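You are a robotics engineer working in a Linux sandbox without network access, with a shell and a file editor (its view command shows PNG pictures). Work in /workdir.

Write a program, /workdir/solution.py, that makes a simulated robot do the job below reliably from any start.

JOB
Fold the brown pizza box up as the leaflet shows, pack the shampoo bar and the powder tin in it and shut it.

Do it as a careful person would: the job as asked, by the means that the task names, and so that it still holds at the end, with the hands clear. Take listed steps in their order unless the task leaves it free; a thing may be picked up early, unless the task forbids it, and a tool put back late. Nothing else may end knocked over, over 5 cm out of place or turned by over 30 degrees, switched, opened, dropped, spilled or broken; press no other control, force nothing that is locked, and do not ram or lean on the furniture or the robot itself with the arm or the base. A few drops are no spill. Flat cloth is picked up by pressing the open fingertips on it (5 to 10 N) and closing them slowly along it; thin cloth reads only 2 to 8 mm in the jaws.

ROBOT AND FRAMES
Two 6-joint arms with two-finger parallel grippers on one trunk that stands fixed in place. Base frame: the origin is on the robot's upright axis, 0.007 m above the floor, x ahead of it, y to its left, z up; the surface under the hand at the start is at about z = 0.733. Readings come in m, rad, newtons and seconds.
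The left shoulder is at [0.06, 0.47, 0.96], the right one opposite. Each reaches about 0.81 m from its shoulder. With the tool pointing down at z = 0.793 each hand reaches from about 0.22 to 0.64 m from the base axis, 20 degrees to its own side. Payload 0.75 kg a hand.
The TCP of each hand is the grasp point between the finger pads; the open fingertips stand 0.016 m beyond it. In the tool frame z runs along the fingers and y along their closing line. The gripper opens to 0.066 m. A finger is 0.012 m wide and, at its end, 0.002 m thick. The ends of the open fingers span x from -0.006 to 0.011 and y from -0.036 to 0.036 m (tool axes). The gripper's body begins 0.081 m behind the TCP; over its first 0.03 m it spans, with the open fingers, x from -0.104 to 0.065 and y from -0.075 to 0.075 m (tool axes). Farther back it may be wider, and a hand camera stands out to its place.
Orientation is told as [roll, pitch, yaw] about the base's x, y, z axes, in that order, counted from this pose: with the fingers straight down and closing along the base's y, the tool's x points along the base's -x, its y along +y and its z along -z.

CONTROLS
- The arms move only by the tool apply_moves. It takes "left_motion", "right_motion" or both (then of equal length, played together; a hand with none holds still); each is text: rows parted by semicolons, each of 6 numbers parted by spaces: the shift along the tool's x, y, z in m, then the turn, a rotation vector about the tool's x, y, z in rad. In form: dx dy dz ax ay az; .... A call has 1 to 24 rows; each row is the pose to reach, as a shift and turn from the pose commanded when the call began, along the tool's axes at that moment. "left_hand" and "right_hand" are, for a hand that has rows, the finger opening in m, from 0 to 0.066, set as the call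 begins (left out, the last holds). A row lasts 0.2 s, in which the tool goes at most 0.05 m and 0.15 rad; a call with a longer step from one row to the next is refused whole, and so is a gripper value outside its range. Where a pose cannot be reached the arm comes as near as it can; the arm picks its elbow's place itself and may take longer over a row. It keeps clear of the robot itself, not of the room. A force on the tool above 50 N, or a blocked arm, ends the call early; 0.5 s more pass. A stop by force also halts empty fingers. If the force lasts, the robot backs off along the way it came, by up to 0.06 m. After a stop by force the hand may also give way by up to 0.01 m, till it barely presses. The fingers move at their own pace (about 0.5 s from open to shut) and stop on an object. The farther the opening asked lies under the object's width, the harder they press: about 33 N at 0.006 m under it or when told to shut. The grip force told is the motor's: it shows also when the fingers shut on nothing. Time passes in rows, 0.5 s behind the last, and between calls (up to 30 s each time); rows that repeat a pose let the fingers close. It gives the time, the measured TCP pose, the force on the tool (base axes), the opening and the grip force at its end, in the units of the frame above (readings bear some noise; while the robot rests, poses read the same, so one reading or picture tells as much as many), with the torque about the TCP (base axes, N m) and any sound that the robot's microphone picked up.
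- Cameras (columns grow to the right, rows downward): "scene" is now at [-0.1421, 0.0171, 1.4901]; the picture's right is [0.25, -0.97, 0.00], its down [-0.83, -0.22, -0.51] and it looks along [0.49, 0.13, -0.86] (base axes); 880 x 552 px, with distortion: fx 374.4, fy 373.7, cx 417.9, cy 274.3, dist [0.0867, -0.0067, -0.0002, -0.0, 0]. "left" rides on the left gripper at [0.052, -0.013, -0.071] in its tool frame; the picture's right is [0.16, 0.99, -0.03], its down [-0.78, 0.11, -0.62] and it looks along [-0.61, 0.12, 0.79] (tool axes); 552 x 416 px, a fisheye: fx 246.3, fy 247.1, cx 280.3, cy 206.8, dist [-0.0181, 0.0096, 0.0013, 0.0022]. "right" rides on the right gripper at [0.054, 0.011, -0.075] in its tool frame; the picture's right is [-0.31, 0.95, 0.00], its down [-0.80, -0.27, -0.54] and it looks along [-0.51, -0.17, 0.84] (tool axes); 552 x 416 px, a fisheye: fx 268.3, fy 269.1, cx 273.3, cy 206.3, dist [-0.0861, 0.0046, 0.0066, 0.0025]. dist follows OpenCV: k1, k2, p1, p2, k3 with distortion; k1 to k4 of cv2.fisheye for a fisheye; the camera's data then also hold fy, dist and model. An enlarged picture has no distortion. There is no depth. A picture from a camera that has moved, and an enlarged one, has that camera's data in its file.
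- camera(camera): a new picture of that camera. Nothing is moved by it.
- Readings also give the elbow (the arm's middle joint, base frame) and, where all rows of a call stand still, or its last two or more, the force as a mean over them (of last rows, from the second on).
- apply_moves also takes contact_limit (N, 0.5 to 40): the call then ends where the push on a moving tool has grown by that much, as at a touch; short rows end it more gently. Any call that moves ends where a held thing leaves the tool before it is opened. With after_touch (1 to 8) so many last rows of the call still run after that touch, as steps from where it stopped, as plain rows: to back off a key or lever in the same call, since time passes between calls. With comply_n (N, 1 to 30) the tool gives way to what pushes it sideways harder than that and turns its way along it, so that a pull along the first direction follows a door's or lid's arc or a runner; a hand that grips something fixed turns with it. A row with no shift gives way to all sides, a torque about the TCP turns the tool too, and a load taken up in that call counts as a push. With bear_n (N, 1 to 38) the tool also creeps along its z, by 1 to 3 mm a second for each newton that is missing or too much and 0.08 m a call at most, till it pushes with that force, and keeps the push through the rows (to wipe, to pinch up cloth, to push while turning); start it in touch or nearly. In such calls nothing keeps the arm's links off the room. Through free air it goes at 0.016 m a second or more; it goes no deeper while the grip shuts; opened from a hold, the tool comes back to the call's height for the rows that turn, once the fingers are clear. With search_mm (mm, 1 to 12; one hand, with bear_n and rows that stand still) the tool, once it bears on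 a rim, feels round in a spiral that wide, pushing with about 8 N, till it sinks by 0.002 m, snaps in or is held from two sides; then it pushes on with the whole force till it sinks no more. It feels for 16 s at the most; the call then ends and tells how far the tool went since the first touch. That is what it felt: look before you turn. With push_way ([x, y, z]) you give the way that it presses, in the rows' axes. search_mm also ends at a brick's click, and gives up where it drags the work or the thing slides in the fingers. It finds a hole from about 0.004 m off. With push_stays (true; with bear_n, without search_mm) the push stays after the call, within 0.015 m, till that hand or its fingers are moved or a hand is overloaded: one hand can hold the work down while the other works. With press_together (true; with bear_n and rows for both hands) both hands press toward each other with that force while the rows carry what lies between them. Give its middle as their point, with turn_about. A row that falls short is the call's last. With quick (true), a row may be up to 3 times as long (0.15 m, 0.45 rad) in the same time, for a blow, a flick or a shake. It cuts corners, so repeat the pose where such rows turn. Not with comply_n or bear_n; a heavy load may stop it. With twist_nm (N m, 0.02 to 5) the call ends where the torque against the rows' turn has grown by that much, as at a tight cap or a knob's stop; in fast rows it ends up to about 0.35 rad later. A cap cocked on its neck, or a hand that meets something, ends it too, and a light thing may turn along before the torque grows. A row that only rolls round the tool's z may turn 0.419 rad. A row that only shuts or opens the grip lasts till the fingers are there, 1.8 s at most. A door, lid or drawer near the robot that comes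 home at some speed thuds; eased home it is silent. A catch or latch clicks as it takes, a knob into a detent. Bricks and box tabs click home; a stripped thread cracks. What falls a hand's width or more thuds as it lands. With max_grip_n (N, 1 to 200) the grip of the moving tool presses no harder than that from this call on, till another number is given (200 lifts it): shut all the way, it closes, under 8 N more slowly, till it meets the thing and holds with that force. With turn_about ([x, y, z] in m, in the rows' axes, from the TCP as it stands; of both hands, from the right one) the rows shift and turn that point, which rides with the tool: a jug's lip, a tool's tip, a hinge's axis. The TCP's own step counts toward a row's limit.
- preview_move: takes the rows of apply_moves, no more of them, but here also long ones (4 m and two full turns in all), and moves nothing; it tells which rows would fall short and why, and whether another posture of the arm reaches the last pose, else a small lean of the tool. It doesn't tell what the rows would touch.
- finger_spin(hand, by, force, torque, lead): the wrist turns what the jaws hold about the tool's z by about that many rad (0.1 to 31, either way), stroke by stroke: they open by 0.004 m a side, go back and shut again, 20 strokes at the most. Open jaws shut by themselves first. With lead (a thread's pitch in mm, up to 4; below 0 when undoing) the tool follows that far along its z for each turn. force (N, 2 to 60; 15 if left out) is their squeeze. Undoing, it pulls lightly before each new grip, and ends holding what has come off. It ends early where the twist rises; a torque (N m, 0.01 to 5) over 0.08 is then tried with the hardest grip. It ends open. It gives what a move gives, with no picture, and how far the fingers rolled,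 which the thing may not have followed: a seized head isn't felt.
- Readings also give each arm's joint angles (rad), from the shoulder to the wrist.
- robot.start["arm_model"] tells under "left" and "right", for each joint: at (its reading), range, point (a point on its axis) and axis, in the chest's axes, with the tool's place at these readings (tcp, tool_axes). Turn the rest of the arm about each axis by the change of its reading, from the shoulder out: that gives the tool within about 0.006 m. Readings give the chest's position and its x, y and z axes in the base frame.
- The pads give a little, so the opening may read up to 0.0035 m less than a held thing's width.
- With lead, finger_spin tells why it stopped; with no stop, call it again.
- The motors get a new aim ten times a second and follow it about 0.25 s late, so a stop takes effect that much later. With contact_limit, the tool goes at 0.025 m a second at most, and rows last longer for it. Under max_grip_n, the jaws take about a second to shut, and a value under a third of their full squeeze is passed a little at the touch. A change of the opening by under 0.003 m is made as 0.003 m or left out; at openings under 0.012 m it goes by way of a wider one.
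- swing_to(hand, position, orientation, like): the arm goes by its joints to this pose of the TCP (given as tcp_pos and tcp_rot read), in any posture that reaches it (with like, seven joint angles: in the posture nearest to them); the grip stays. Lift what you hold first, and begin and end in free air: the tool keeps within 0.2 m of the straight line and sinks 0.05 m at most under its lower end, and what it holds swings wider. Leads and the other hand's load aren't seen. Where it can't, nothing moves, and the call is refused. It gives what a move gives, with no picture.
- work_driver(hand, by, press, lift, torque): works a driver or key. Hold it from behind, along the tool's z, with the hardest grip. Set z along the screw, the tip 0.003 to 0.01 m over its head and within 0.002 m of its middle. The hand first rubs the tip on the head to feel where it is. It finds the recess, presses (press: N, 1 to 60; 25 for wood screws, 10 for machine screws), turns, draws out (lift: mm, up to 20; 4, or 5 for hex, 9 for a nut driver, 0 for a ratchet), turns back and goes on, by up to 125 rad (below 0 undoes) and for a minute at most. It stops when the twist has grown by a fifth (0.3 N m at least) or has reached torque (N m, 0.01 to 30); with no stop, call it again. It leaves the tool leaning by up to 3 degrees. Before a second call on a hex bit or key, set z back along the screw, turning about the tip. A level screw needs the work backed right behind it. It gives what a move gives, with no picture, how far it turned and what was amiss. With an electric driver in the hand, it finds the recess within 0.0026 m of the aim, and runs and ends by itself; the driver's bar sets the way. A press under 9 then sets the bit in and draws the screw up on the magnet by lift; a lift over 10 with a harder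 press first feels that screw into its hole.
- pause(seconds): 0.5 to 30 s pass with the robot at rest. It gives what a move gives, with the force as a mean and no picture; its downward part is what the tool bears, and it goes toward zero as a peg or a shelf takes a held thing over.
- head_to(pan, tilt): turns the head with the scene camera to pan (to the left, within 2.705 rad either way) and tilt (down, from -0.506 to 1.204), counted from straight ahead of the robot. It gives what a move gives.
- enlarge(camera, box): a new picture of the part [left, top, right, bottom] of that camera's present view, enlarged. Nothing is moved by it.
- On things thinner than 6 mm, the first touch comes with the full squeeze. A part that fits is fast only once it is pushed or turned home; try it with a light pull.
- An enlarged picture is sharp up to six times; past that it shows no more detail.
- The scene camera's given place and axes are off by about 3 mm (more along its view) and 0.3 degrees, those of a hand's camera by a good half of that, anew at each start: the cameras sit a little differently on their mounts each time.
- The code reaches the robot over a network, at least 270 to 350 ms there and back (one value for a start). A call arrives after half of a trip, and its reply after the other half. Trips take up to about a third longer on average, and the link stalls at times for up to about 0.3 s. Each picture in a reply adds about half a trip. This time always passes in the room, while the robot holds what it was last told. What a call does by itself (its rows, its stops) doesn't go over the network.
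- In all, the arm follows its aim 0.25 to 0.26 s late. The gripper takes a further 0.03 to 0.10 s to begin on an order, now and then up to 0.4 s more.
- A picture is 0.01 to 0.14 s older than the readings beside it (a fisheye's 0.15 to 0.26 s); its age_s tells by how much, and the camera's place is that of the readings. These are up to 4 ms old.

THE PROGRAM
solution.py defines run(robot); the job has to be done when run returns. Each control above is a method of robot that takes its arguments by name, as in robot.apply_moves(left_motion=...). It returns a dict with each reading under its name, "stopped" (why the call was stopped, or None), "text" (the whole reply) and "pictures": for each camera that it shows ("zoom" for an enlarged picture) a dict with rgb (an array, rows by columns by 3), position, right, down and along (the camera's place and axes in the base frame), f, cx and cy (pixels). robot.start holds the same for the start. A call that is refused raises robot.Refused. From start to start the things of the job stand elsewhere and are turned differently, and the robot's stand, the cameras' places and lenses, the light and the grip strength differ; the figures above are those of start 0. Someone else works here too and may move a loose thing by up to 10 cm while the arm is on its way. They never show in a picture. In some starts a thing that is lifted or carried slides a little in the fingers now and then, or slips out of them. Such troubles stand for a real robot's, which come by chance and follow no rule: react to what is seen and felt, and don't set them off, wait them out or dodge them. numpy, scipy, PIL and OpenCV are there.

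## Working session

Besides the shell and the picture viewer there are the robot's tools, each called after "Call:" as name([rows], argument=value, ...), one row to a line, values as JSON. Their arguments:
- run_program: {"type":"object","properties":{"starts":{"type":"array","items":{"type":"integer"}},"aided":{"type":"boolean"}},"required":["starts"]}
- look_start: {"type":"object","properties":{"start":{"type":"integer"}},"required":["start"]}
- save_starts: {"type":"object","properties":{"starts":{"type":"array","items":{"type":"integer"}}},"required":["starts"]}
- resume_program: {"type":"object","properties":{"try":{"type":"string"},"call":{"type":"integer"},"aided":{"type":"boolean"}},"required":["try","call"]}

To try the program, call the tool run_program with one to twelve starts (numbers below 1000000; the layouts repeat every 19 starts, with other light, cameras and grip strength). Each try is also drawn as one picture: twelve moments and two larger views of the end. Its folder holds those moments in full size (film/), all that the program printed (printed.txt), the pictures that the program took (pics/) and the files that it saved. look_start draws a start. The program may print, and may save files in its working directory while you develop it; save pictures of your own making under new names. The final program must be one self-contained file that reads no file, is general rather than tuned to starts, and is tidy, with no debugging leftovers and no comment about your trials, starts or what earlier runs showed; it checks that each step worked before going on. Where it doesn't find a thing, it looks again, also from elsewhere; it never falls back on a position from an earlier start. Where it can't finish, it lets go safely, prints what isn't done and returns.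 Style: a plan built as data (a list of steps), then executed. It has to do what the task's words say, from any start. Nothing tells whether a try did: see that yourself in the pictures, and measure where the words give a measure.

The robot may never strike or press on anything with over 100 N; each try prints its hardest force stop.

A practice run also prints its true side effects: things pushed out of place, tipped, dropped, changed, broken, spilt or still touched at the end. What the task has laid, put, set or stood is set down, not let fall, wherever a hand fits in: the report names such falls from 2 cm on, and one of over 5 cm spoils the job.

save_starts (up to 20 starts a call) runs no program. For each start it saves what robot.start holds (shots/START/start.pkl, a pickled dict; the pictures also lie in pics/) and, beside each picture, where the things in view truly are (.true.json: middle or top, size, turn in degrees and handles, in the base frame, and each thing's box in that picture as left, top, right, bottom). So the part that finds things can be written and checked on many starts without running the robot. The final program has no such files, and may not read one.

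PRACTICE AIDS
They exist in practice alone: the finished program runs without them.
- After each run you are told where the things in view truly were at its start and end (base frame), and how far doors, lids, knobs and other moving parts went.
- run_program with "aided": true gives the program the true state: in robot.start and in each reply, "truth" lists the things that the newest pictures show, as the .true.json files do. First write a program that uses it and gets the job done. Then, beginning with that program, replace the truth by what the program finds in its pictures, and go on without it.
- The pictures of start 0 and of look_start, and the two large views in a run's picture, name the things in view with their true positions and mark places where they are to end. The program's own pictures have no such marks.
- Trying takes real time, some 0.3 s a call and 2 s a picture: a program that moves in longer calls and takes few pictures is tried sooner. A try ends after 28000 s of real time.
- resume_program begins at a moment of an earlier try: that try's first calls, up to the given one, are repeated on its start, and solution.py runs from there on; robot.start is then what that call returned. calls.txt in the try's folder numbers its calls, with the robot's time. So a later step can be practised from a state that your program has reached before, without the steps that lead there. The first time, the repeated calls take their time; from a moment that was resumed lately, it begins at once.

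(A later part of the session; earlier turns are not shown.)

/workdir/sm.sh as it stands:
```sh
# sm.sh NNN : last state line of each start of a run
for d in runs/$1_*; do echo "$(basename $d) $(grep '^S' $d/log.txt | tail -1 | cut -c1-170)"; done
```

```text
truly, parts that move: brown pizza box right back ear turns from 90 (shut) to 0 (open) degrees: 0 at the start, -6.3 to 152.8 on the way, 89.4 at the end; brown pizza box back wall turns from 90 (shut) to 0 (open) degrees: -0 at the start, -3 to 90.5 on the way, 87.5 at the end; brown pizza box right lid wing turns from 90 (shut) to 0 (open) degrees: 0 at the start, 0 to 165.3 on the way, 91.3 at the end; brown pizza box right side turns from 90 (shut) to 0 (open) degrees: -0 at the start, -0 to 137 on the way, 89.6 at the end; brown pizza box lid turns from 90 (shut) to 0 (open) degrees: 0 at the start, -0.3 to 94.5 on the way, 94.5 at the end; brown pizza box left back ear turns from 90 (shut) to 0 (open) degrees: 0 at the start, -15.4 to 155 on the way, 89.4 at the end; brown pizza box left lid wing turns from 90 (shut) to 0 (open) degrees: 0 at the start, -0.3 to 163.6 on the way, 91.3 at the end; brown pizza box lid flap turns from 90 (shut) to 0 (open) degrees: 0 at the start, -24.3 to 117.3 on the way, 85.2 at the end
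The box is folded, packed and shut.

start 49: the program ran to its end; ended at 1423 s after 713 calls; force stops 0; side effects: none; picture: runs/092_start49/film.png
truly, at the start (base frame, m): brown pizza box middle [0.347, -0.2, 0.75], turned -172.0 degrees; shampoo bar middle [0.338, 0.121, 0.763], turned -148.0 degrees; brown pizza box inside top [0.347, -0.202, 0.752], turned -172.0 degrees; powder tin middle [0.41, 0.182, 0.763], turned 169.0 degrees; brown pizza box back wall middle [0.361, -0.3, 0.75], turned to -0.0 degrees (shut 90.0, open 0.0); brown pizza box left back ear middle [0.465, -0.285, 0.75], turned to 0.0 degrees (shut 90.0, open 0.0); brown pizza box lid middle [0.374, -0.394, 0.75], turned to 0.0 degrees (shut 90.0, open 0.0); brown pizza box left lid wing middle [0.469, -0.384, 0.75], turned to 0.0 degrees (shut 90.0, open 0.0); brown pizza box right back ear middle [0.257, -0.314, 0.75], turned to 0.0 degrees (shut 90.0, open 0.0); brown pizza box left side middle [0.452, -0.185, 0.75], turned to -0.0 degrees (shut 90.0, open 0.0); brown pizza box right lid wing middle [0.281, -0.411, 0.75], turned to 0.0 degrees (shut 90.0, open 0.0); brown pizza box right side middle [0.242, -0.215, 0.75], turned to -0.0 degrees (shut 90.0, open 0.0); brown pizza box lid flap middle [0.387, -0.484, 0.75], turned to 0.0 degrees (shut 90.0, open 0.0); brown pizza box front wall middle [0.333, -0.1, 0.75], turned to -0.0 degrees (shut 90.0, open 0.0); goods tray middle [0.375, 0.136, 0.754], turned -56.0 degrees; leaflet middle [0.618, -0.114, 0.882], turned -85.0 degrees
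truly, at the end (base frame, m): brown pizza box middle [0.356, -0.076, 0.75], turned -177.0 degrees; shampoo bar middle [0.383, -0.063, 0.762], turned -88.0 degrees; brown pizza box inside top [0.356, -0.077, 0.752], turned -177.0 degrees; powder tin middle [0.33, -0.074, 0.763], turned 172.0 degrees; laundry tub middle [0.544, 0.37, 0.795], turned -86.0 degrees; checked towel middle [0.565, 0.395, 0.776], its own corners [[0.47, 0.371, 0.754], [0.548, 0.296, 0.762], [0.689, 0.479, 0.786], [0.507, 0.347, 0.811]], 20% lying open; brown pizza box right back ear middle [0.305, -0.151, 0.775], turned to 89.4 degrees (shut 90.0, open 0.0); brown pizza box back wall middle [0.36, -0.153, 0.775], turned to 87.6 degrees (shut 90.0, open 0.0)
truly, parts that move: brown pizza box back wall turns from 90 (shut) to 0 (open) degrees: -0 at the start, -1.7 to 90.6 on the way, 87.6 at the end; brown pizza box left back ear turns from 90 (shut) to 0 (open) degrees: 0 at the start, -13.4 to 155 on the way, 89.4 at the end; brown pizza box lid turns from 90 (shut) to 0 (open) degrees: 0 at the start, -0.4 to 94.9 on the way, 94.9 at the end; brown pizza box left lid wing turns from 90 (shut) to 0 (open) degrees: 0 at the start, 0 to 164.2 on the way, 90.6 at the end; brown pizza box right back ear turns from 90 (shut) to 0 (open) degrees: 0 at the start, -11.9 to 153.6 on the way, 89.4 at the end; brown pizza box left side turns from 90 (shut) to 0 (open) degrees: -0 at the start, -0 to 138.9 on the way, 89.6 at the end; brown pizza box right lid wing turns from 90 (shut) to 0 (open) degrees: 0 at the start, 0 to 167.9 on the way, 90.9 at the end; brown pizza box right side turns from 90 (shut) to 0 (open) degrees: -0 at the start, -0 to 139.5 on the way, 89.6 at the end
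The box is folded, packed and shut.

start 50: the program ran to its end; ended at 1414 s after 719 calls; force stops 0; side effects: none; picture: runs/092_start50/film.png
truly, at the start (base frame, m): brown pizza box middle [0.406, -0.24, 0.737], turned 165.0 degrees; shampoo bar middle [0.451, 0.083, 0.749], turned -129.0 degrees; brown pizza box inside top [0.406, -0.242, 0.739], turned 165.0 degrees; powder tin middle [0.372, 0.098, 0.751], turned 11.0 degrees; brown pizza box back wall middle [0.38, -0.337, 0.737], turned to -0.0 degrees (shut 90.0, open 0.0); brown pizza box left side middle [0.508, -0.268, 0.737], turned to -0.0 degrees (shut 90.0, open 0.0); brown pizza box right side middle [0.305, -0.212, 0.737], turned to -0.0 degrees (shut 90.0, open 0.0); brown pizza box left back ear middle [0.482, -0.365, 0.737], turned to 0.0 degrees (shut 90.0, open 0.0); brown pizza box front wall middle [0.433, -0.143, 0.737], turned to -0.0 degrees (shut 90.0, open 0.0); brown pizza box right back ear middle [0.278, -0.309, 0.737], turned to 0.0 degrees (shut 90.0, open 0.0); brown pizza box wall top middle [0.441, -0.117, 0.737], turned to -0.0 degrees (shut 90.0, open 0.0); brown pizza box left front ear middle [0.535, -0.169, 0.737], turned to -0.0 degrees (shut 90.0, open 0.0); brown pizza box lid middle [0.354, -0.429, 0.737], turned to 0.0 degrees (shut 90.0, open 0.0); brown pizza box right front ear middle [0.332, -0.113, 0.737], turned to -0.0 degrees (shut 90.0, open 0.0); leaflet middle [0.66, -0.246, 0.869], turned -94.0 degrees; brown pizza box inner wall middle [0.448, -0.091, 0.737], turned to 0.0 degrees (shut 90.0, open 0.0)
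truly, at the end (base frame, m): brown pizza box middle [0.362, -0.087, 0.737], turned -177.0 degrees; shampoo bar middle [0.339, -0.081, 0.749], turned -88.0 degrees; brown pizza box inside top [0.363, -0.089, 0.739], turned -177.0 degrees; powder tin middle [0.395, -0.1, 0.75], turned -77.0 degrees; checked towel middle [0.577, 0.333, 0.769], its own corners [[0.487, 0.31, 0.741], [0.562, 0.235, 0.749], [0.685, 0.429, 0.819], [0.535, 0.28, 0.788]], 19% lying open; laundry tub middle [0.559, 0.308, 0.782], turned -88.0 degrees; brown pizza box right back ear middle [0.311, -0.163, 0.762], turned to 89.4 degrees (shut 90.0, open 0.0); brown pizza box back wall middle [0.366, -0.165, 0.762], turned to 87.5 degrees (shut 90.0, open 0.0)
truly, parts that move: brown pizza box back wall turns from 90 (shut) to 0 (open) degrees: -0 at the start, -2.2 to 90.6 on the way, 87.5 at the end; brown pizza box left side turns from 90 (shut) to 0 (open) degrees: -0 at the start, -0 to 141.8 on the way, 89.6 at the end; brown pizza box right side turns from 90 (shut) to 0 (open) degrees: -0 at the start, -0 to 141.9 on the way, 89.6 at the end; brown pizza box left back ear turns from 90 (shut) to 0 (open) degrees: 0 at the start, -14.7 to 155 on the way, 89.4 at the end; brown pizza box front wall turns from 90 (shut) to 0 (open) degrees: -0 at the start, -1.2 to 90.8 on the way, 89.4 at the end; brown pizza box right back ear turns from 90 (shut) to 0 (open) degrees: 0 at the start, -14.8 to 153.8 on the way, 89.4 at the end; brown pizza box wall top turns from 90 (shut) to 0 (open) degrees: -0 at the start, -0.2 to 99 on the way, 92.8 at the end; brown pizza box left front ear turns from 90 (shut) to 0 (open) degrees: -0 at the start, -14.7 to 151.5 on the way, 89.6 at the end
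Trying to fold the far wing: the check did not pass.
The box is folded, packed and shut.

start 51: the program ran to its end; ended at 1435 s after 687 calls; force stops 0; side effects: none; picture: runs/092_start51/film.png
truly, at the start (base frame, m): brown pizza box middle [0.384, -0.126, 0.735], turned 172.0 degrees; shampoo bar middle [0.375, 0.154, 0.748], turned -99.0 degrees; brown pizza box inside top [0.384, -0.127, 0.736], turned 172.0 degrees; powder tin middle [0.428, 0.234, 0.746], turned -122.0 degrees; goods tray middle [0.401, 0.205, 0.739], turned -6.0 degrees; brown pizza box inner wall middle [0.405, 0.028, 0.735], turned to 0.0 degrees (shut 90.0, open 0.0); brown pizza box wall top middle [0.401, 0.001, 0.735], turned to -0.0 degrees (shut 90.0, open 0.0); brown pizza box right side middle [0.279, -0.111, 0.735], turned to -0.0 degrees (shut 90.0, open 0.0); brown pizza box front wall middle [0.398, -0.026, 0.735], turned to -0.0 degrees (shut 90.0, open 0.0); brown pizza box right front ear middle [0.293, -0.01, 0.735], turned to -0.0 degrees (shut 90.0, open 0.0); brown pizza box back wall middle [0.37, -0.226, 0.735], turned to -0.0 degrees (shut 90.0, open 0.0); brown pizza box right back ear middle [0.266, -0.211, 0.735], turned to 0.0 degrees (shut 90.0, open 0.0); brown pizza box left side middle [0.489, -0.14, 0.735], turned to -0.0 degrees (shut 90.0, open 0.0); brown pizza box left front ear middle [0.502, -0.039, 0.735], turned to -0.0 degrees (shut 90.0, open 0.0); brown pizza box left back ear middle [0.475, -0.239, 0.735], turned to 0.0 degrees (shut 90.0, open 0.0); brown pizza box lid middle [0.357, -0.32, 0.735], turned to 0.0 degrees (shut 90.0, open 0.0)
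truly, at the end (base frame, m): brown pizza box middle [0.367, -0.049, 0.735], turned -180.0 degrees; brown pizza box inside top [0.367, -0.051, 0.736], turned -180.0 degrees; powder tin middle [0.336, -0.044, 0.746], turned -120.0 degrees; goods tray middle [0.401, 0.204, 0.739], turned -6.0 degrees
truly, parts that move: brown pizza box inner wall turns from 90 (shut) to 0 (open) degrees: 0 at the start, 0 to 107.7 on the way, 84.8 at the end; brown pizza box wall top turns from 90 (shut) to 0 (open) degrees: -0 at the start, -0.1 to 97.1 on the way, 94.3 at the end; brown pizza box right side turns from 90 (shut) to 0 (open) degrees: -0 at the start, -0 to 136.4 on the way, 89.7 at the end; brown pizza box front wall turns from 90 (shut) to 0 (open) degrees: -0 at the start, -2.7 to 90.7 on the way, 89.4 at the end; brown pizza box right front ear turns from 90 (shut) to 0 (open) degrees: -0 at the start, -5.1 to 150.3 on the way, 89.6 at the end; brown pizza box back wall turns from 90 (shut) to 0 (open) degrees: -0 at the start, -3.1 to 90.5 on the way, 87.5 at the end; brown pizza box right back ear turns from 90 (shut) to 0 (open) degrees: 0 at the start, -5.1 to 154.2 on the way, 89.4 at the end; brown pizza box left side turns from 90 (shut) to 0 (open) degrees: -0 at the start, -0 to 141.7 on the way, 89.7 at the end
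The box is folded, packed and shut.

start 53: the program ran to its end; ended at 1474 s after 699 calls; force stops 0; side effects: none; picture: runs/092_start53/film.png
truly, at the start (base frame, m): brown pizza box middle [0.413, -0.088, 0.733], turned -178.0 degrees; shampoo bar middle [0.458, 0.24, 0.745], turned 7.0 degrees; brown pizza box inside top [0.413, -0.09, 0.734], turned -178.0 degrees; powder tin middle [0.378, 0.234, 0.746], turned 151.0 degrees; brown pizza box right side middle [0.308, -0.091, 0.733], turned to -0.0 degrees (shut 90.0, open 0.0); brown pizza box inner wall middle [0.408, 0.067, 0.733], turned to 0.0 degrees (shut 90.0, open 0.0); brown pizza box right front ear middle [0.304, 0.011, 0.733], turned to -0.0 degrees (shut 90.0, open 0.0); goods tray middle [0.425, 0.244, 0.737], turned 74.0 degrees; brown pizza box wall top middle [0.409, 0.04, 0.733], turned to -0.0 degrees (shut 90.0, open 0.0); brown pizza box right back ear middle [0.311, -0.192, 0.733], turned to 0.0 degrees (shut 90.0, open 0.0); brown pizza box front wall middle [0.41, 0.013, 0.733], turned to -0.0 degrees (shut 90.0, open 0.0); brown pizza box back wall middle [0.417, -0.189, 0.733], turned to -0.0 degrees (shut 90.0, open 0.0); brown pizza box left front ear middle [0.515, 0.018, 0.733], turned to -0.0 degrees (shut 90.0, open 0.0); brown pizza box right lid wing middle [0.325, -0.29, 0.733], turned to 0.0 degrees (shut 90.0, open 0.0); brown pizza box left side middle [0.519, -0.084, 0.733], turned to -0.0 degrees (shut 90.0, open 0.0); brown pizza box lid middle [0.42, -0.284, 0.733], turned to 0.0 degrees (shut 90.0, open 0.0)
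truly, at the end (base frame, m): brown pizza box middle [0.375, -0.048, 0.733], turned -175.0 degrees; brown pizza box inside top [0.375, -0.05, 0.734], turned -175.0 degrees; powder tin middle [0.344, -0.045, 0.745], turned 108.0 degrees; laundry tub middle [0.598, 0.442, 0.774], turned -90.0 degrees; checked towel middle [0.62, 0.464, 0.764], its own corners [[0.514, 0.451, 0.736], [0.585, 0.367, 0.742], [0.751, 0.558, 0.817], [0.548, 0.432, 0.803]], 18% lying open; goods tray middle [0.425, 0.244, 0.737], turned 74.0 degrees
truly, parts that move: brown pizza box right side turns from 90 (shut) to 0 (open) degrees: -0 at the start, -0 to 140.3 on the way, 89.8 at the end; brown pizza box inner wall turns from 90 (shut) to 0 (open) degrees: 0 at the start, 0 to 106.4 on the way, 84.4 at the end; brown pizza box right front ear turns from 90 (shut) to 0 (open) degrees: -0 at the start, -13.5 to 151 on the way, 89.6 at the end; brown pizza box wall top turns from 90 (shut) to 0 (open) degrees: -0 at the start, -0.1 to 97 on the way, 94.7 at the end; brown pizza box right back ear turns from 90 (shut) to 0 (open) degrees: 0 at the start, -13.4 to 153.6 on the way, 89.4 at the end; brown pizza box front wall turns from 90 (shut) to 0 (open) degrees: -0 at the start, -2.4 to 90.7 on the way, 89.4 at the end; brown pizza box back wall turns from 90 (shut) to 0 (open) degrees: -0 at the start, -3 to 90.5 on the way, 87.5 at the end; brown pizza box left front ear turns from 90 (shut) to 0 (open) degrees: -0 at the start, -18.4 to 151.5 on the way, 89.6 at the end
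The box is folded, packed and shut.

start 77: the program ran to its end; ended at 1567 s after 795 calls; force stops 0; side effects: none; picture: runs/092_start77/film.png
truly, at the start (base frame, m): brown pizza box middle [0.339, -0.315, 0.747], turned 152.0 degrees; shampoo bar middle [0.501, -0.033, 0.759], turned 137.0 degrees; brown pizza box inside top [0.338, -0.317, 0.749], turned 152.0 degrees; powder tin middle [0.408, -0.048, 0.759], turned 92.0 degrees; brown pizza box left side middle [0.433, -0.364, 0.747], turned to -0.0 degrees (shut 90.0, open 0.0); brown pizza box back wall middle [0.292, -0.404, 0.747], turned to -0.0 degrees (shut 90.0, open 0.0); brown pizza box left back ear middle [0.386, -0.453, 0.747], turned to 0.0 degrees (shut 90.0, open 0.0); brown pizza box front wall middle [0.386, -0.226, 0.747], turned to -0.0 degrees (shut 90.0, open 0.0); brown pizza box right side middle [0.246, -0.266, 0.747], turned to -0.0 degrees (shut 90.0, open 0.0); brown pizza box left front ear middle [0.48, -0.273, 0.747], turned to -0.0 degrees (shut 90.0, open 0.0); brown pizza box wall top middle [0.399, -0.202, 0.747], turned to -0.0 degrees (shut 90.0, open 0.0); brown pizza box right back ear middle [0.199, -0.355, 0.747], turned to 0.0 degrees (shut 90.0, open 0.0); brown pizza box inner wall middle [0.411, -0.178, 0.747], turned to 0.0 degrees (shut 90.0, open 0.0); leaflet middle [0.645, -0.35, 0.879], turned -111.0 degrees; brown pizza box lid middle [0.248, -0.489, 0.747], turned to 0.0 degrees (shut 90.0, open 0.0); brown pizza box right front ear middle [0.293, -0.175, 0.747], turned to -0.0 degrees (shut 90.0, open 0.0)
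truly, at the end (base frame, m): brown pizza box middle [0.353, -0.189, 0.747], turned 173.0 degrees; shampoo bar middle [0.381, -0.181, 0.759], turned 82.0 degrees; brown pizza box inside top [0.353, -0.191, 0.749], turned 173.0 degrees; powder tin middle [0.324, -0.185, 0.758], turned 90.0 degrees; brown pizza box back wall middle [0.344, -0.266, 0.772], turned to 87.5 degrees (shut 90.0, open 0.0); brown pizza box right back ear middle [0.29, -0.255, 0.772], turned to 89.4 degrees (shut 90.0, open 0.0); brown pizza box left back ear middle [0.399, -0.268, 0.772], turned to 89.4 degrees (shut 90.0, open 0.0); brown pizza box lid middle [0.352, -0.196, 0.793], turned to 94.4 degrees (shut 90.0, open 0.0); brown pizza box right lid wing middle [0.277, -0.184, 0.775], turned to 91.2 degrees (shut 90.0, open 0.0); brown pizza box left lid wing middle [0.429, -0.203, 0.775], turned to 89.2 degrees (shut 90.0, open 0.0); brown pizza box right side middle [0.272, -0.179, 0.772], turned to 89.6 degrees (shut 90.0, open 0.0); brown pizza box left side middle [0.434, -0.199, 0.772], turned to 89.6 degrees (shut 90.0, open 0.0); leaflet middle [0.648, -0.351, 0.879], turned -110.0 degrees
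truly, parts that move: brown pizza box left side turns from 90 (shut) to 0 (open) degrees: -0 at the start, -0.1 to 138.4 on the way, 89.6 at the end; brown pizza box back wall turns from 90 (shut) to 0 (open) degrees: -0 at the start, -2.9 to 90.5 on the way, 87.5 at the end; brown pizza box left back ear turns from 90 (shut) to 0 (open) degrees: 0 at the start, -7.4 to 153.9 on the way, 89.4 at the end; brown pizza box front wall turns from 90 (shut) to 0 (open) degrees: -0 at the start, -1.1 to 90.7 on the way, 89.4 at the end; brown pizza box right side turns from 90 (shut) to 0 (open) degrees: -0 at the start, -0 to 140.8 on the way, 89.6 at the end; brown pizza box left front ear turns from 90 (shut) to 0 (open) degrees: -0 at the start, -7.4 to 151.9 on the way, 89.6 at the end; brown pizza box wall top turns from 90 (shut) to 0 (open) degrees: -0 at the start, -0.1 to 97.7 on the way, 90.1 at the end; brown pizza box right back ear turns from 90 (shut) to 0 (open) degrees: 0 at the start, -15.1 to 153.7 on the way, 89.4 at the end
Trying to pack the tin: the tin has slipped out of the fingers.
Trying to pack the tin: the tin is no longer where it was.
The box is folded, packed and shut.

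start 60: the program ran to its end; ended at 1381 s after 685 calls; force stops 0; side effects: none; picture: runs/092_start60/film.png
truly, at the start (base frame, m): brown pizza box middle [0.338, -0.251, 0.735], turned 169.0 degrees; shampoo bar middle [0.469, 0.029, 0.747], turned -21.0 degrees; brown pizza box inside top [0.338, -0.253, 0.736], turned 169.0 degrees; powder tin middle [0.381, -0.008, 0.746], turned -105.0 degrees; leaflet middle [0.622, -0.367, 0.866], turned -82.0 degrees; brown pizza box left back ear middle [0.423, -0.37, 0.735], turned to 0.0 degrees (shut 90.0, open 0.0); brown pizza box left side middle [0.442, -0.272, 0.735], turned to -0.0 degrees (shut 90.0, open 0.0); goods tray middle [0.431, 0.026, 0.739], turned 106.0 degrees; brown pizza box back wall middle [0.319, -0.35, 0.735], turned to -0.0 degrees (shut 90.0, open 0.0); brown pizza box left lid wing middle [0.394, -0.465, 0.735], turned to 0.0 degrees (shut 90.0, open 0.0); brown pizza box left front ear middle [0.462, -0.171, 0.735], turned to -0.0 degrees (shut 90.0, open 0.0); brown pizza box inner wall middle [0.368, -0.099, 0.735], turned to 0.0 degrees (shut 90.0, open 0.0); brown pizza box lid middle [0.301, -0.444, 0.735], turned to 0.0 degrees (shut 90.0, open 0.0); brown pizza box wall top middle [0.363, -0.126, 0.735], turned to -0.0 degrees (shut 90.0, open 0.0); brown pizza box front wall middle [0.358, -0.152, 0.735], turned to -0.0 degrees (shut 90.0, open 0.0); brown pizza box right front ear middle [0.255, -0.131, 0.735], turned to -0.0 degrees (shut 90.0, open 0.0)
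truly, at the end (base frame, m): brown pizza box middle [0.349, -0.142, 0.735], turned 180.0 degrees; shampoo bar middle [0.327, -0.137, 0.746], turned -89.0 degrees; brown pizza box inside top [0.349, -0.144, 0.736], turned 180.0 degrees; powder tin middle [0.382, -0.161, 0.746], turned -59.0 degrees; brown pizza box back wall middle [0.349, -0.22, 0.759], turned to 87.5 degrees (shut 90.0, open 0.0); brown pizza box right back ear middle [0.294, -0.215, 0.759], turned to 89.4 degrees (shut 90.0, open 0.0); leaflet middle [0.622, -0.367, 0.866], turned -82.0 degrees; brown pizza box left back ear middle [0.403, -0.216, 0.759], turned to 89.4 degrees (shut 90.0, open 0.0); brown pizza box lid middle [0.349, -0.149, 0.779], turned to 95.1 degrees (shut 90.0, open 0.0); checked towel middle [0.585, 0.288, 0.763], its own corners [[0.5, 0.272, 0.738], [0.553, 0.192, 0.755], [0.714, 0.371, 0.819], [0.537, 0.242, 0.776]], 17% lying open; laundry tub middle [0.561, 0.265, 0.774], turned -91.0 degrees; brown pizza box right lid wing middle [0.273, -0.146, 0.761], turned to 92.6 degrees (shut 90.0, open 0.0)
truly, parts that move: brown pizza box left back ear turns from 90 (shut) to 0 (open) degrees: 0 at the start, -19.2 to 155.6 on the way, 89.4 at the end; brown pizza box left side turns from 90 (shut) to 0 (open) degrees: -0 at the start, -0 to 141.9 on the way, 89.8 at the end; brown pizza box back wall turns from 90 (shut) to 0 (open) degrees: -0 at the start, -2.3 to 90.5 on the way, 87.5 at the end; brown pizza box left lid wing turns from 90 (shut) to 0 (open) degrees: 0 at the start, -0.2 to 166 on the way, 92 at the end; brown pizza box left front ear turns from 90 (shut) to 0 (open) degrees: -0 at the start, -19.2 to 153 on the way, 89.6 at the end; brown pizza box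 inner wall turns from 90 (shut) to 0 (open) degrees: 0 at the start, 0 to 107.4 on the way, 84.5 at the end; brown pizza box lid turns from 90 (shut) to 0 (open) degrees: 0 at the start, -0.1 to 95.1 on the way, 95.1 at the end; brown pizza box wall top turns from 90 (shut) to 0 (open) degrees: -0 at the start, -0.1 to 98.1 on the way, 94.6 at the end
The box is folded, packed and shut.

start 64: the program ran to its end; ended at 1367 s after 682 calls; force stops 0; side effects: none; picture: runs/092_start64/film.png
truly, at the start (base frame, m): brown pizza box middle [0.335, -0.117, 0.737], turned -166.0 degrees; shampoo bar middle [0.417, 0.14, 0.749], turned 120.0 degrees; brown pizza box inside top [0.335, -0.118, 0.739], turned -166.0 degrees; powder tin middle [0.512, 0.115, 0.749], turned 125.0 degrees; brown pizza box inner wall middle [0.299, 0.034, 0.737], turned to 0.0 degrees (shut 90.0, open 0.0); brown pizza box wall top middle [0.305, 0.008, 0.737], turned to -0.0 degrees (shut 90.0, open 0.0); goods tray middle [0.463, 0.139, 0.742], turned -92.0 degrees; brown pizza box left front ear middle [0.414, 0.008, 0.737], turned to -0.0 degrees (shut 90.0, open 0.0); brown pizza box front wall middle [0.311, -0.019, 0.737], turned to -0.0 degrees (shut 90.0, open 0.0); brown pizza box right side middle [0.232, -0.141, 0.737], turned to -0.0 degrees (shut 90.0, open 0.0); brown pizza box left side middle [0.438, -0.092, 0.737], turned to -0.0 degrees (shut 90.0, open 0.0); brown pizza box back wall middle [0.359, -0.215, 0.737], turned to -0.0 degrees (shut 90.0, open 0.0); brown pizza box right front ear middle [0.208, -0.042, 0.737], turned to -0.0 degrees (shut 90.0, open 0.0); brown pizza box right back ear middle [0.256, -0.239, 0.737], turned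 to 0.0 degrees (shut 90.0, open 0.0); brown pizza box left back ear middle [0.461, -0.189, 0.737], turned to 0.0 degrees (shut 90.0, open 0.0); brown pizza box lid middle [0.381, -0.307, 0.737], turned to 0.0 degrees (shut 90.0, open 0.0)
truly, at the end (base frame, m): brown pizza box middle [0.36, -0.05, 0.737], turned 174.0 degrees; shampoo bar middle [0.336, -0.038, 0.748], turned 84.0 degrees; brown pizza box inside top [0.36, -0.052, 0.739], turned 174.0 degrees; powder tin middle [0.392, -0.089, 0.748], turned 136.0 degrees; leaflet middle [0.615, -0.311, 0.868], turned -105.0 degrees; teal t-shirt middle [0.438, -0.838, 0.771], its own corners (two of the hem, then the upper outer ends) [[0.439, -0.921, 0.742], [0.432, -0.85, 0.741], [0.547, -0.807, 0.741], [0.355, -0.883, 0.741]], the middle of its top edge [0.474, -0.765, 0.745], 19% lying open
truly, parts that move: brown pizza box inner wall turns from 90 (shut) to 0 (open) degrees: 0 at the start, 0 to 107.4 on the way, 84.3 at the end; brown pizza box wall top turns from 90 (shut) to 0 (open) degrees: -0 at the start, -0.1 to 97.2 on the way, 94.8 at the end; brown pizza box left front ear turns from 90 (shut) to 0 (open) degrees: -0 at the start, -13.6 to 153.8 on the way, 89.6 at the end; brown pizza box front wall turns from 90 (shut) to 0 (open) degrees: -0 at the start, -2.4 to 90.7 on the way, 89.4 at the end; brown pizza box right side turns from 90 (shut) to 0 (open) degrees: -0 at the start, -0 to 143.4 on the way, 89.8 at the end; brown pizza box left side turns from 90 (shut) to 0 (open) degrees: -0 at the start, -0 to 139.1 on the way, 89.8 at the end; brown pizza box back wall turns from 90 (shut) to 0 (open) degrees: -0 at the start, -2 to 90.5 on the way, 87.5 at the end; brown pizza box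 right front ear turns from 90 (shut) to 0 (open) degrees: -0 at the start, -18.5 to 150.2 on the way, 89.6 at the end
The box is folded, packed and shut.

start 55: the program ran to its end; ended at 1480 s after 719 calls; force stops 0; side effects: none; picture: runs/092_start55/film.png
truly, at the start (base frame, m): brown pizza box middle [0.448, -0.227, 0.737], turned -152.0 degrees; shampoo bar middle [0.377, 0.07, 0.75], turned -54.0 degrees; brown pizza box inside top [0.448, -0.229, 0.738], turned -152.0 degrees; powder tin middle [0.473, 0.06, 0.749], turned 175.0 degrees; goods tray middle [0.421, 0.056, 0.741], turned -95.0 degrees; brown pizza box inner wall middle [0.375, -0.09, 0.737], turned to 0.0 degrees (shut 90.0, open 0.0); brown pizza box wall top middle [0.388, -0.114, 0.737], turned to -0.0 degrees (shut 90.0, open 0.0); brown pizza box front wall middle [0.401, -0.138, 0.737], turned to -0.0 degrees (shut 90.0, open 0.0); brown pizza box left front ear middle [0.493, -0.087, 0.737], turned to -0.0 degrees (shut 90.0, open 0.0); brown pizza box right side middle [0.354, -0.276, 0.737], turned to -0.0 degrees (shut 90.0, open 0.0); brown pizza box right front ear middle [0.307, -0.186, 0.737], turned to -0.0 degrees (shut 90.0, open 0.0); brown pizza box right back ear middle [0.401, -0.365, 0.737], turned to 0.0 degrees (shut 90.0, open 0.0); brown pizza box back wall middle [0.495, -0.316, 0.737], turned to -0.0 degrees (shut 90.0, open 0.0); brown pizza box right lid wing middle [0.456, -0.448, 0.737], turned to 0.0 degrees (shut 90.0, open 0.0); brown pizza box lid middle [0.539, -0.401, 0.737], turned to 0.0 degrees (shut 90.0, open 0.0); brown pizza box left side middle [0.541, -0.178, 0.737], turned to -0.0 degrees (shut 90.0, open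 0.0)
truly, at the end (base frame, m): brown pizza box middle [0.379, -0.121, 0.737], turned -179.0 degrees; shampoo bar middle [0.403, -0.114, 0.749], turned -88.0 degrees; brown pizza box inside top [0.379, -0.123, 0.738], turned -179.0 degrees; brown pizza box right back ear middle [0.325, -0.195, 0.761], turned to 89.4 degrees (shut 90.0, open 0.0); brown pizza box back wall middle [0.38, -0.199, 0.761], turned to 87.5 degrees (shut 90.0, open 0.0); brown pizza box left back ear middle [0.435, -0.194, 0.761], turned to 89.4 degrees (shut 90.0, open 0.0); checked towel middle [0.613, 0.347, 0.766], its own corners [[0.53, 0.32, 0.74], [0.596, 0.255, 0.752], [0.736, 0.432, 0.81], [0.549, 0.301, 0.779]], 18% lying open; laundry tub middle [0.594, 0.321, 0.78], turned -85.0 degrees
truly, parts that move: brown pizza box inner wall turns from 90 (shut) to 0 (open) degrees: 0 at the start, 0 to 110.8 on the way, 84.8 at the end; brown pizza box wall top turns from 90 (shut) to 0 (open) degrees: -0 at the start, -0.1 to 98.9 on the way, 94.4 at the end; brown pizza box front wall turns from 90 (shut) to 0 (open) degrees: -0 at the start, -3 to 90.9 on the way, 89.4 at the end; brown pizza box left front ear turns from 90 (shut) to 0 (open) degrees: -0 at the start, -22.7 to 149.1 on the way, 89.6 at the end; brown pizza box right side turns from 90 (shut) to 0 (open) degrees: -0 at the start, -0 to 142.1 on the way, 89.8 at the end; brown pizza box right front ear turns from 90 (shut) to 0 (open) degrees: -0 at the start, -16.9 to 148 on the way, 89.6 at the end; brown pizza box right back ear turns from 90 (shut) to 0 (open) degrees: 0 at the start, -16.9 to 154.3 on the way, 89.4 at the end; brown pizza box back wall turns from 90 (shut) to 0 (open) degrees: -0 at the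 start, -1.6 to 90.6 on the way, 87.5 at the end
The box is folded, packed and shut.
```

```bash
cd /workdir && sh sm.sh 092 2>&1 | tail -60; wc -l src/*.py; cat mk.py
```

```text
092_start42 S683 t1370 end | [364. -32. 746.] -178.0 top=91 fs=90 ns=90 ffe=90 nfe=90 fbe=89 nbe=89 fw=89 roll=90 bw=88 lid=95 fwi=92 nwi=91 flap=85 cpu 81
092_start43 S682 t1368 end | [364. -45. 741.] -175.0 top=94 fs=90 ns=90 ffe=90 nfe=90 fbe=89 nbe=89 fw=89 roll=90 bw=88 lid=95 fwi=92 nwi=93 flap=85 cpu 87
092_start46 S698 t1412 end | [364. -37. 743.] -176.0 top=91 fs=90 ns=90 ffe=90 nfe=90 fbe=89 nbe=89 fw=89 roll=90 bw=88 lid=95 fwi=91 nwi=92 flap=85 cpu 99
092_start48 S691 t1431 end | [366. -40. 748.] -176.0 top=92 fs=90 ns=90 ffe=90 nfe=90 fbe=89 nbe=89 fw=89 roll=90 bw=88 lid=94 fwi=91 nwi=91 flap=85 cpu 87
092_start49 S713 t1422 end | [356. -76. 750.] -177.0 top=92 fs=90 ns=90 ffe=90 nfe=90 fbe=89 nbe=89 fw=89 roll=90 bw=88 lid=95 fwi=91 nwi=91 flap=85 cpu 89
092_start50 S719 t1414 end | [362. -87. 737.] -177.0 top=93 fs=90 ns=90 ffe=90 nfe=90 fbe=89 nbe=89 fw=89 roll=90 bw=88 lid=95 fwi=93 nwi=93 flap=85 cpu 87
092_start51 S687 t1434 end | [367. -49. 735.] -180.0 top=94 fs=90 ns=90 ffe=90 nfe=90 fbe=89 nbe=89 fw=89 roll=90 bw=88 lid=95 fwi=92 nwi=92 flap=85 cpu 85
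092_start53 S699 t1473 end | [375. -48. 733.] -175.0 top=95 fs=90 ns=90 ffe=90 nfe=90 fbe=89 nbe=89 fw=89 roll=90 bw=88 lid=95 fwi=90 nwi=94 flap=85 cpu 89
092_start55 S719 t1479 end | [ 379. -121.  737.] -179.0 top=94 fs=90 ns=90 ffe=90 nfe=90 fbe=89 nbe=89 fw=89 roll=90 bw=88 lid=94 fwi=93 nwi=94 flap=85 cpu 97
092_start60 S685 t1380 end | [ 349. -142.  735.] 180.0 top=95 fs=90 ns=90 ffe=90 nfe=90 fbe=89 nbe=89 fw=89 roll=90 bw=88 lid=95 fwi=92 nwi=93 flap=84 cpu 85
092_start64 S682 t1366 end | [360. -50. 737.] 174.0 top=95 fs=90 ns=90 ffe=90 nfe=90 fbe=89 nbe=89 fw=89 roll=90 bw=88 lid=94 fwi=89 nwi=92 flap=85 cpu 84
092_start77 S795 t1566 end | [ 353. -189.  747.] 173.0 top=90 fs=90 ns=90 ffe=90 nfe=90 fbe=89 nbe=89 fw=89 roll=90 bw=88 lid=94 fwi=89 nwi=91 flap=85 cpu 102
  123 src/10_geometry.py
  284 src/20_robot.py
  121 src/30_box.py
  218 src/40_vision.py
   90 src/45_goods_vision.py
  200 src/50_job.py
  677 src/60_fold.py
  147 src/70_pack.py
  127 src/90_plan.py
 1987 total
# python mk.py [until=..] [try=045_start4,045_start5 first=.. as=..] [extra=file]
import sys,glob,pickle
A=dict(a.split('=',1) for a in sys.argv[1:]); s=''.join(open(f).read() for f in sorted(glob.glob('/workdir/src/*.py'))); st={}
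if 'final' not in A:
    for t in A['try'].split(',') if 'try' in A else []:
        t,_,own=t.partition(':')
        S=pickle.load(open(f"/workdir/runs/{t}/state.pkl",'rb')); first=[k for k in S if k.startswith(own or A['first'])][0]; b=pickle.loads(S[first])
        print(t,'resume at call',b[5]); st[round(b[3]['time_s'],1)]=(A.get('as',first),S[first])
    s+=open('/workdir/dev/tail.py').read()+(open(A['extra']).read() if 'extra' in A else '')+f"\nUNTIL={A.get('until')!r}\nSAVED={st!r}\n"+(f"PLAN=[s._replace(tries={A['tries']}) for s in PLAN]\n" if 'tries' in A else '')
open('/workdir/solution.py','w').write(s); compile(s,'s','exec')
```

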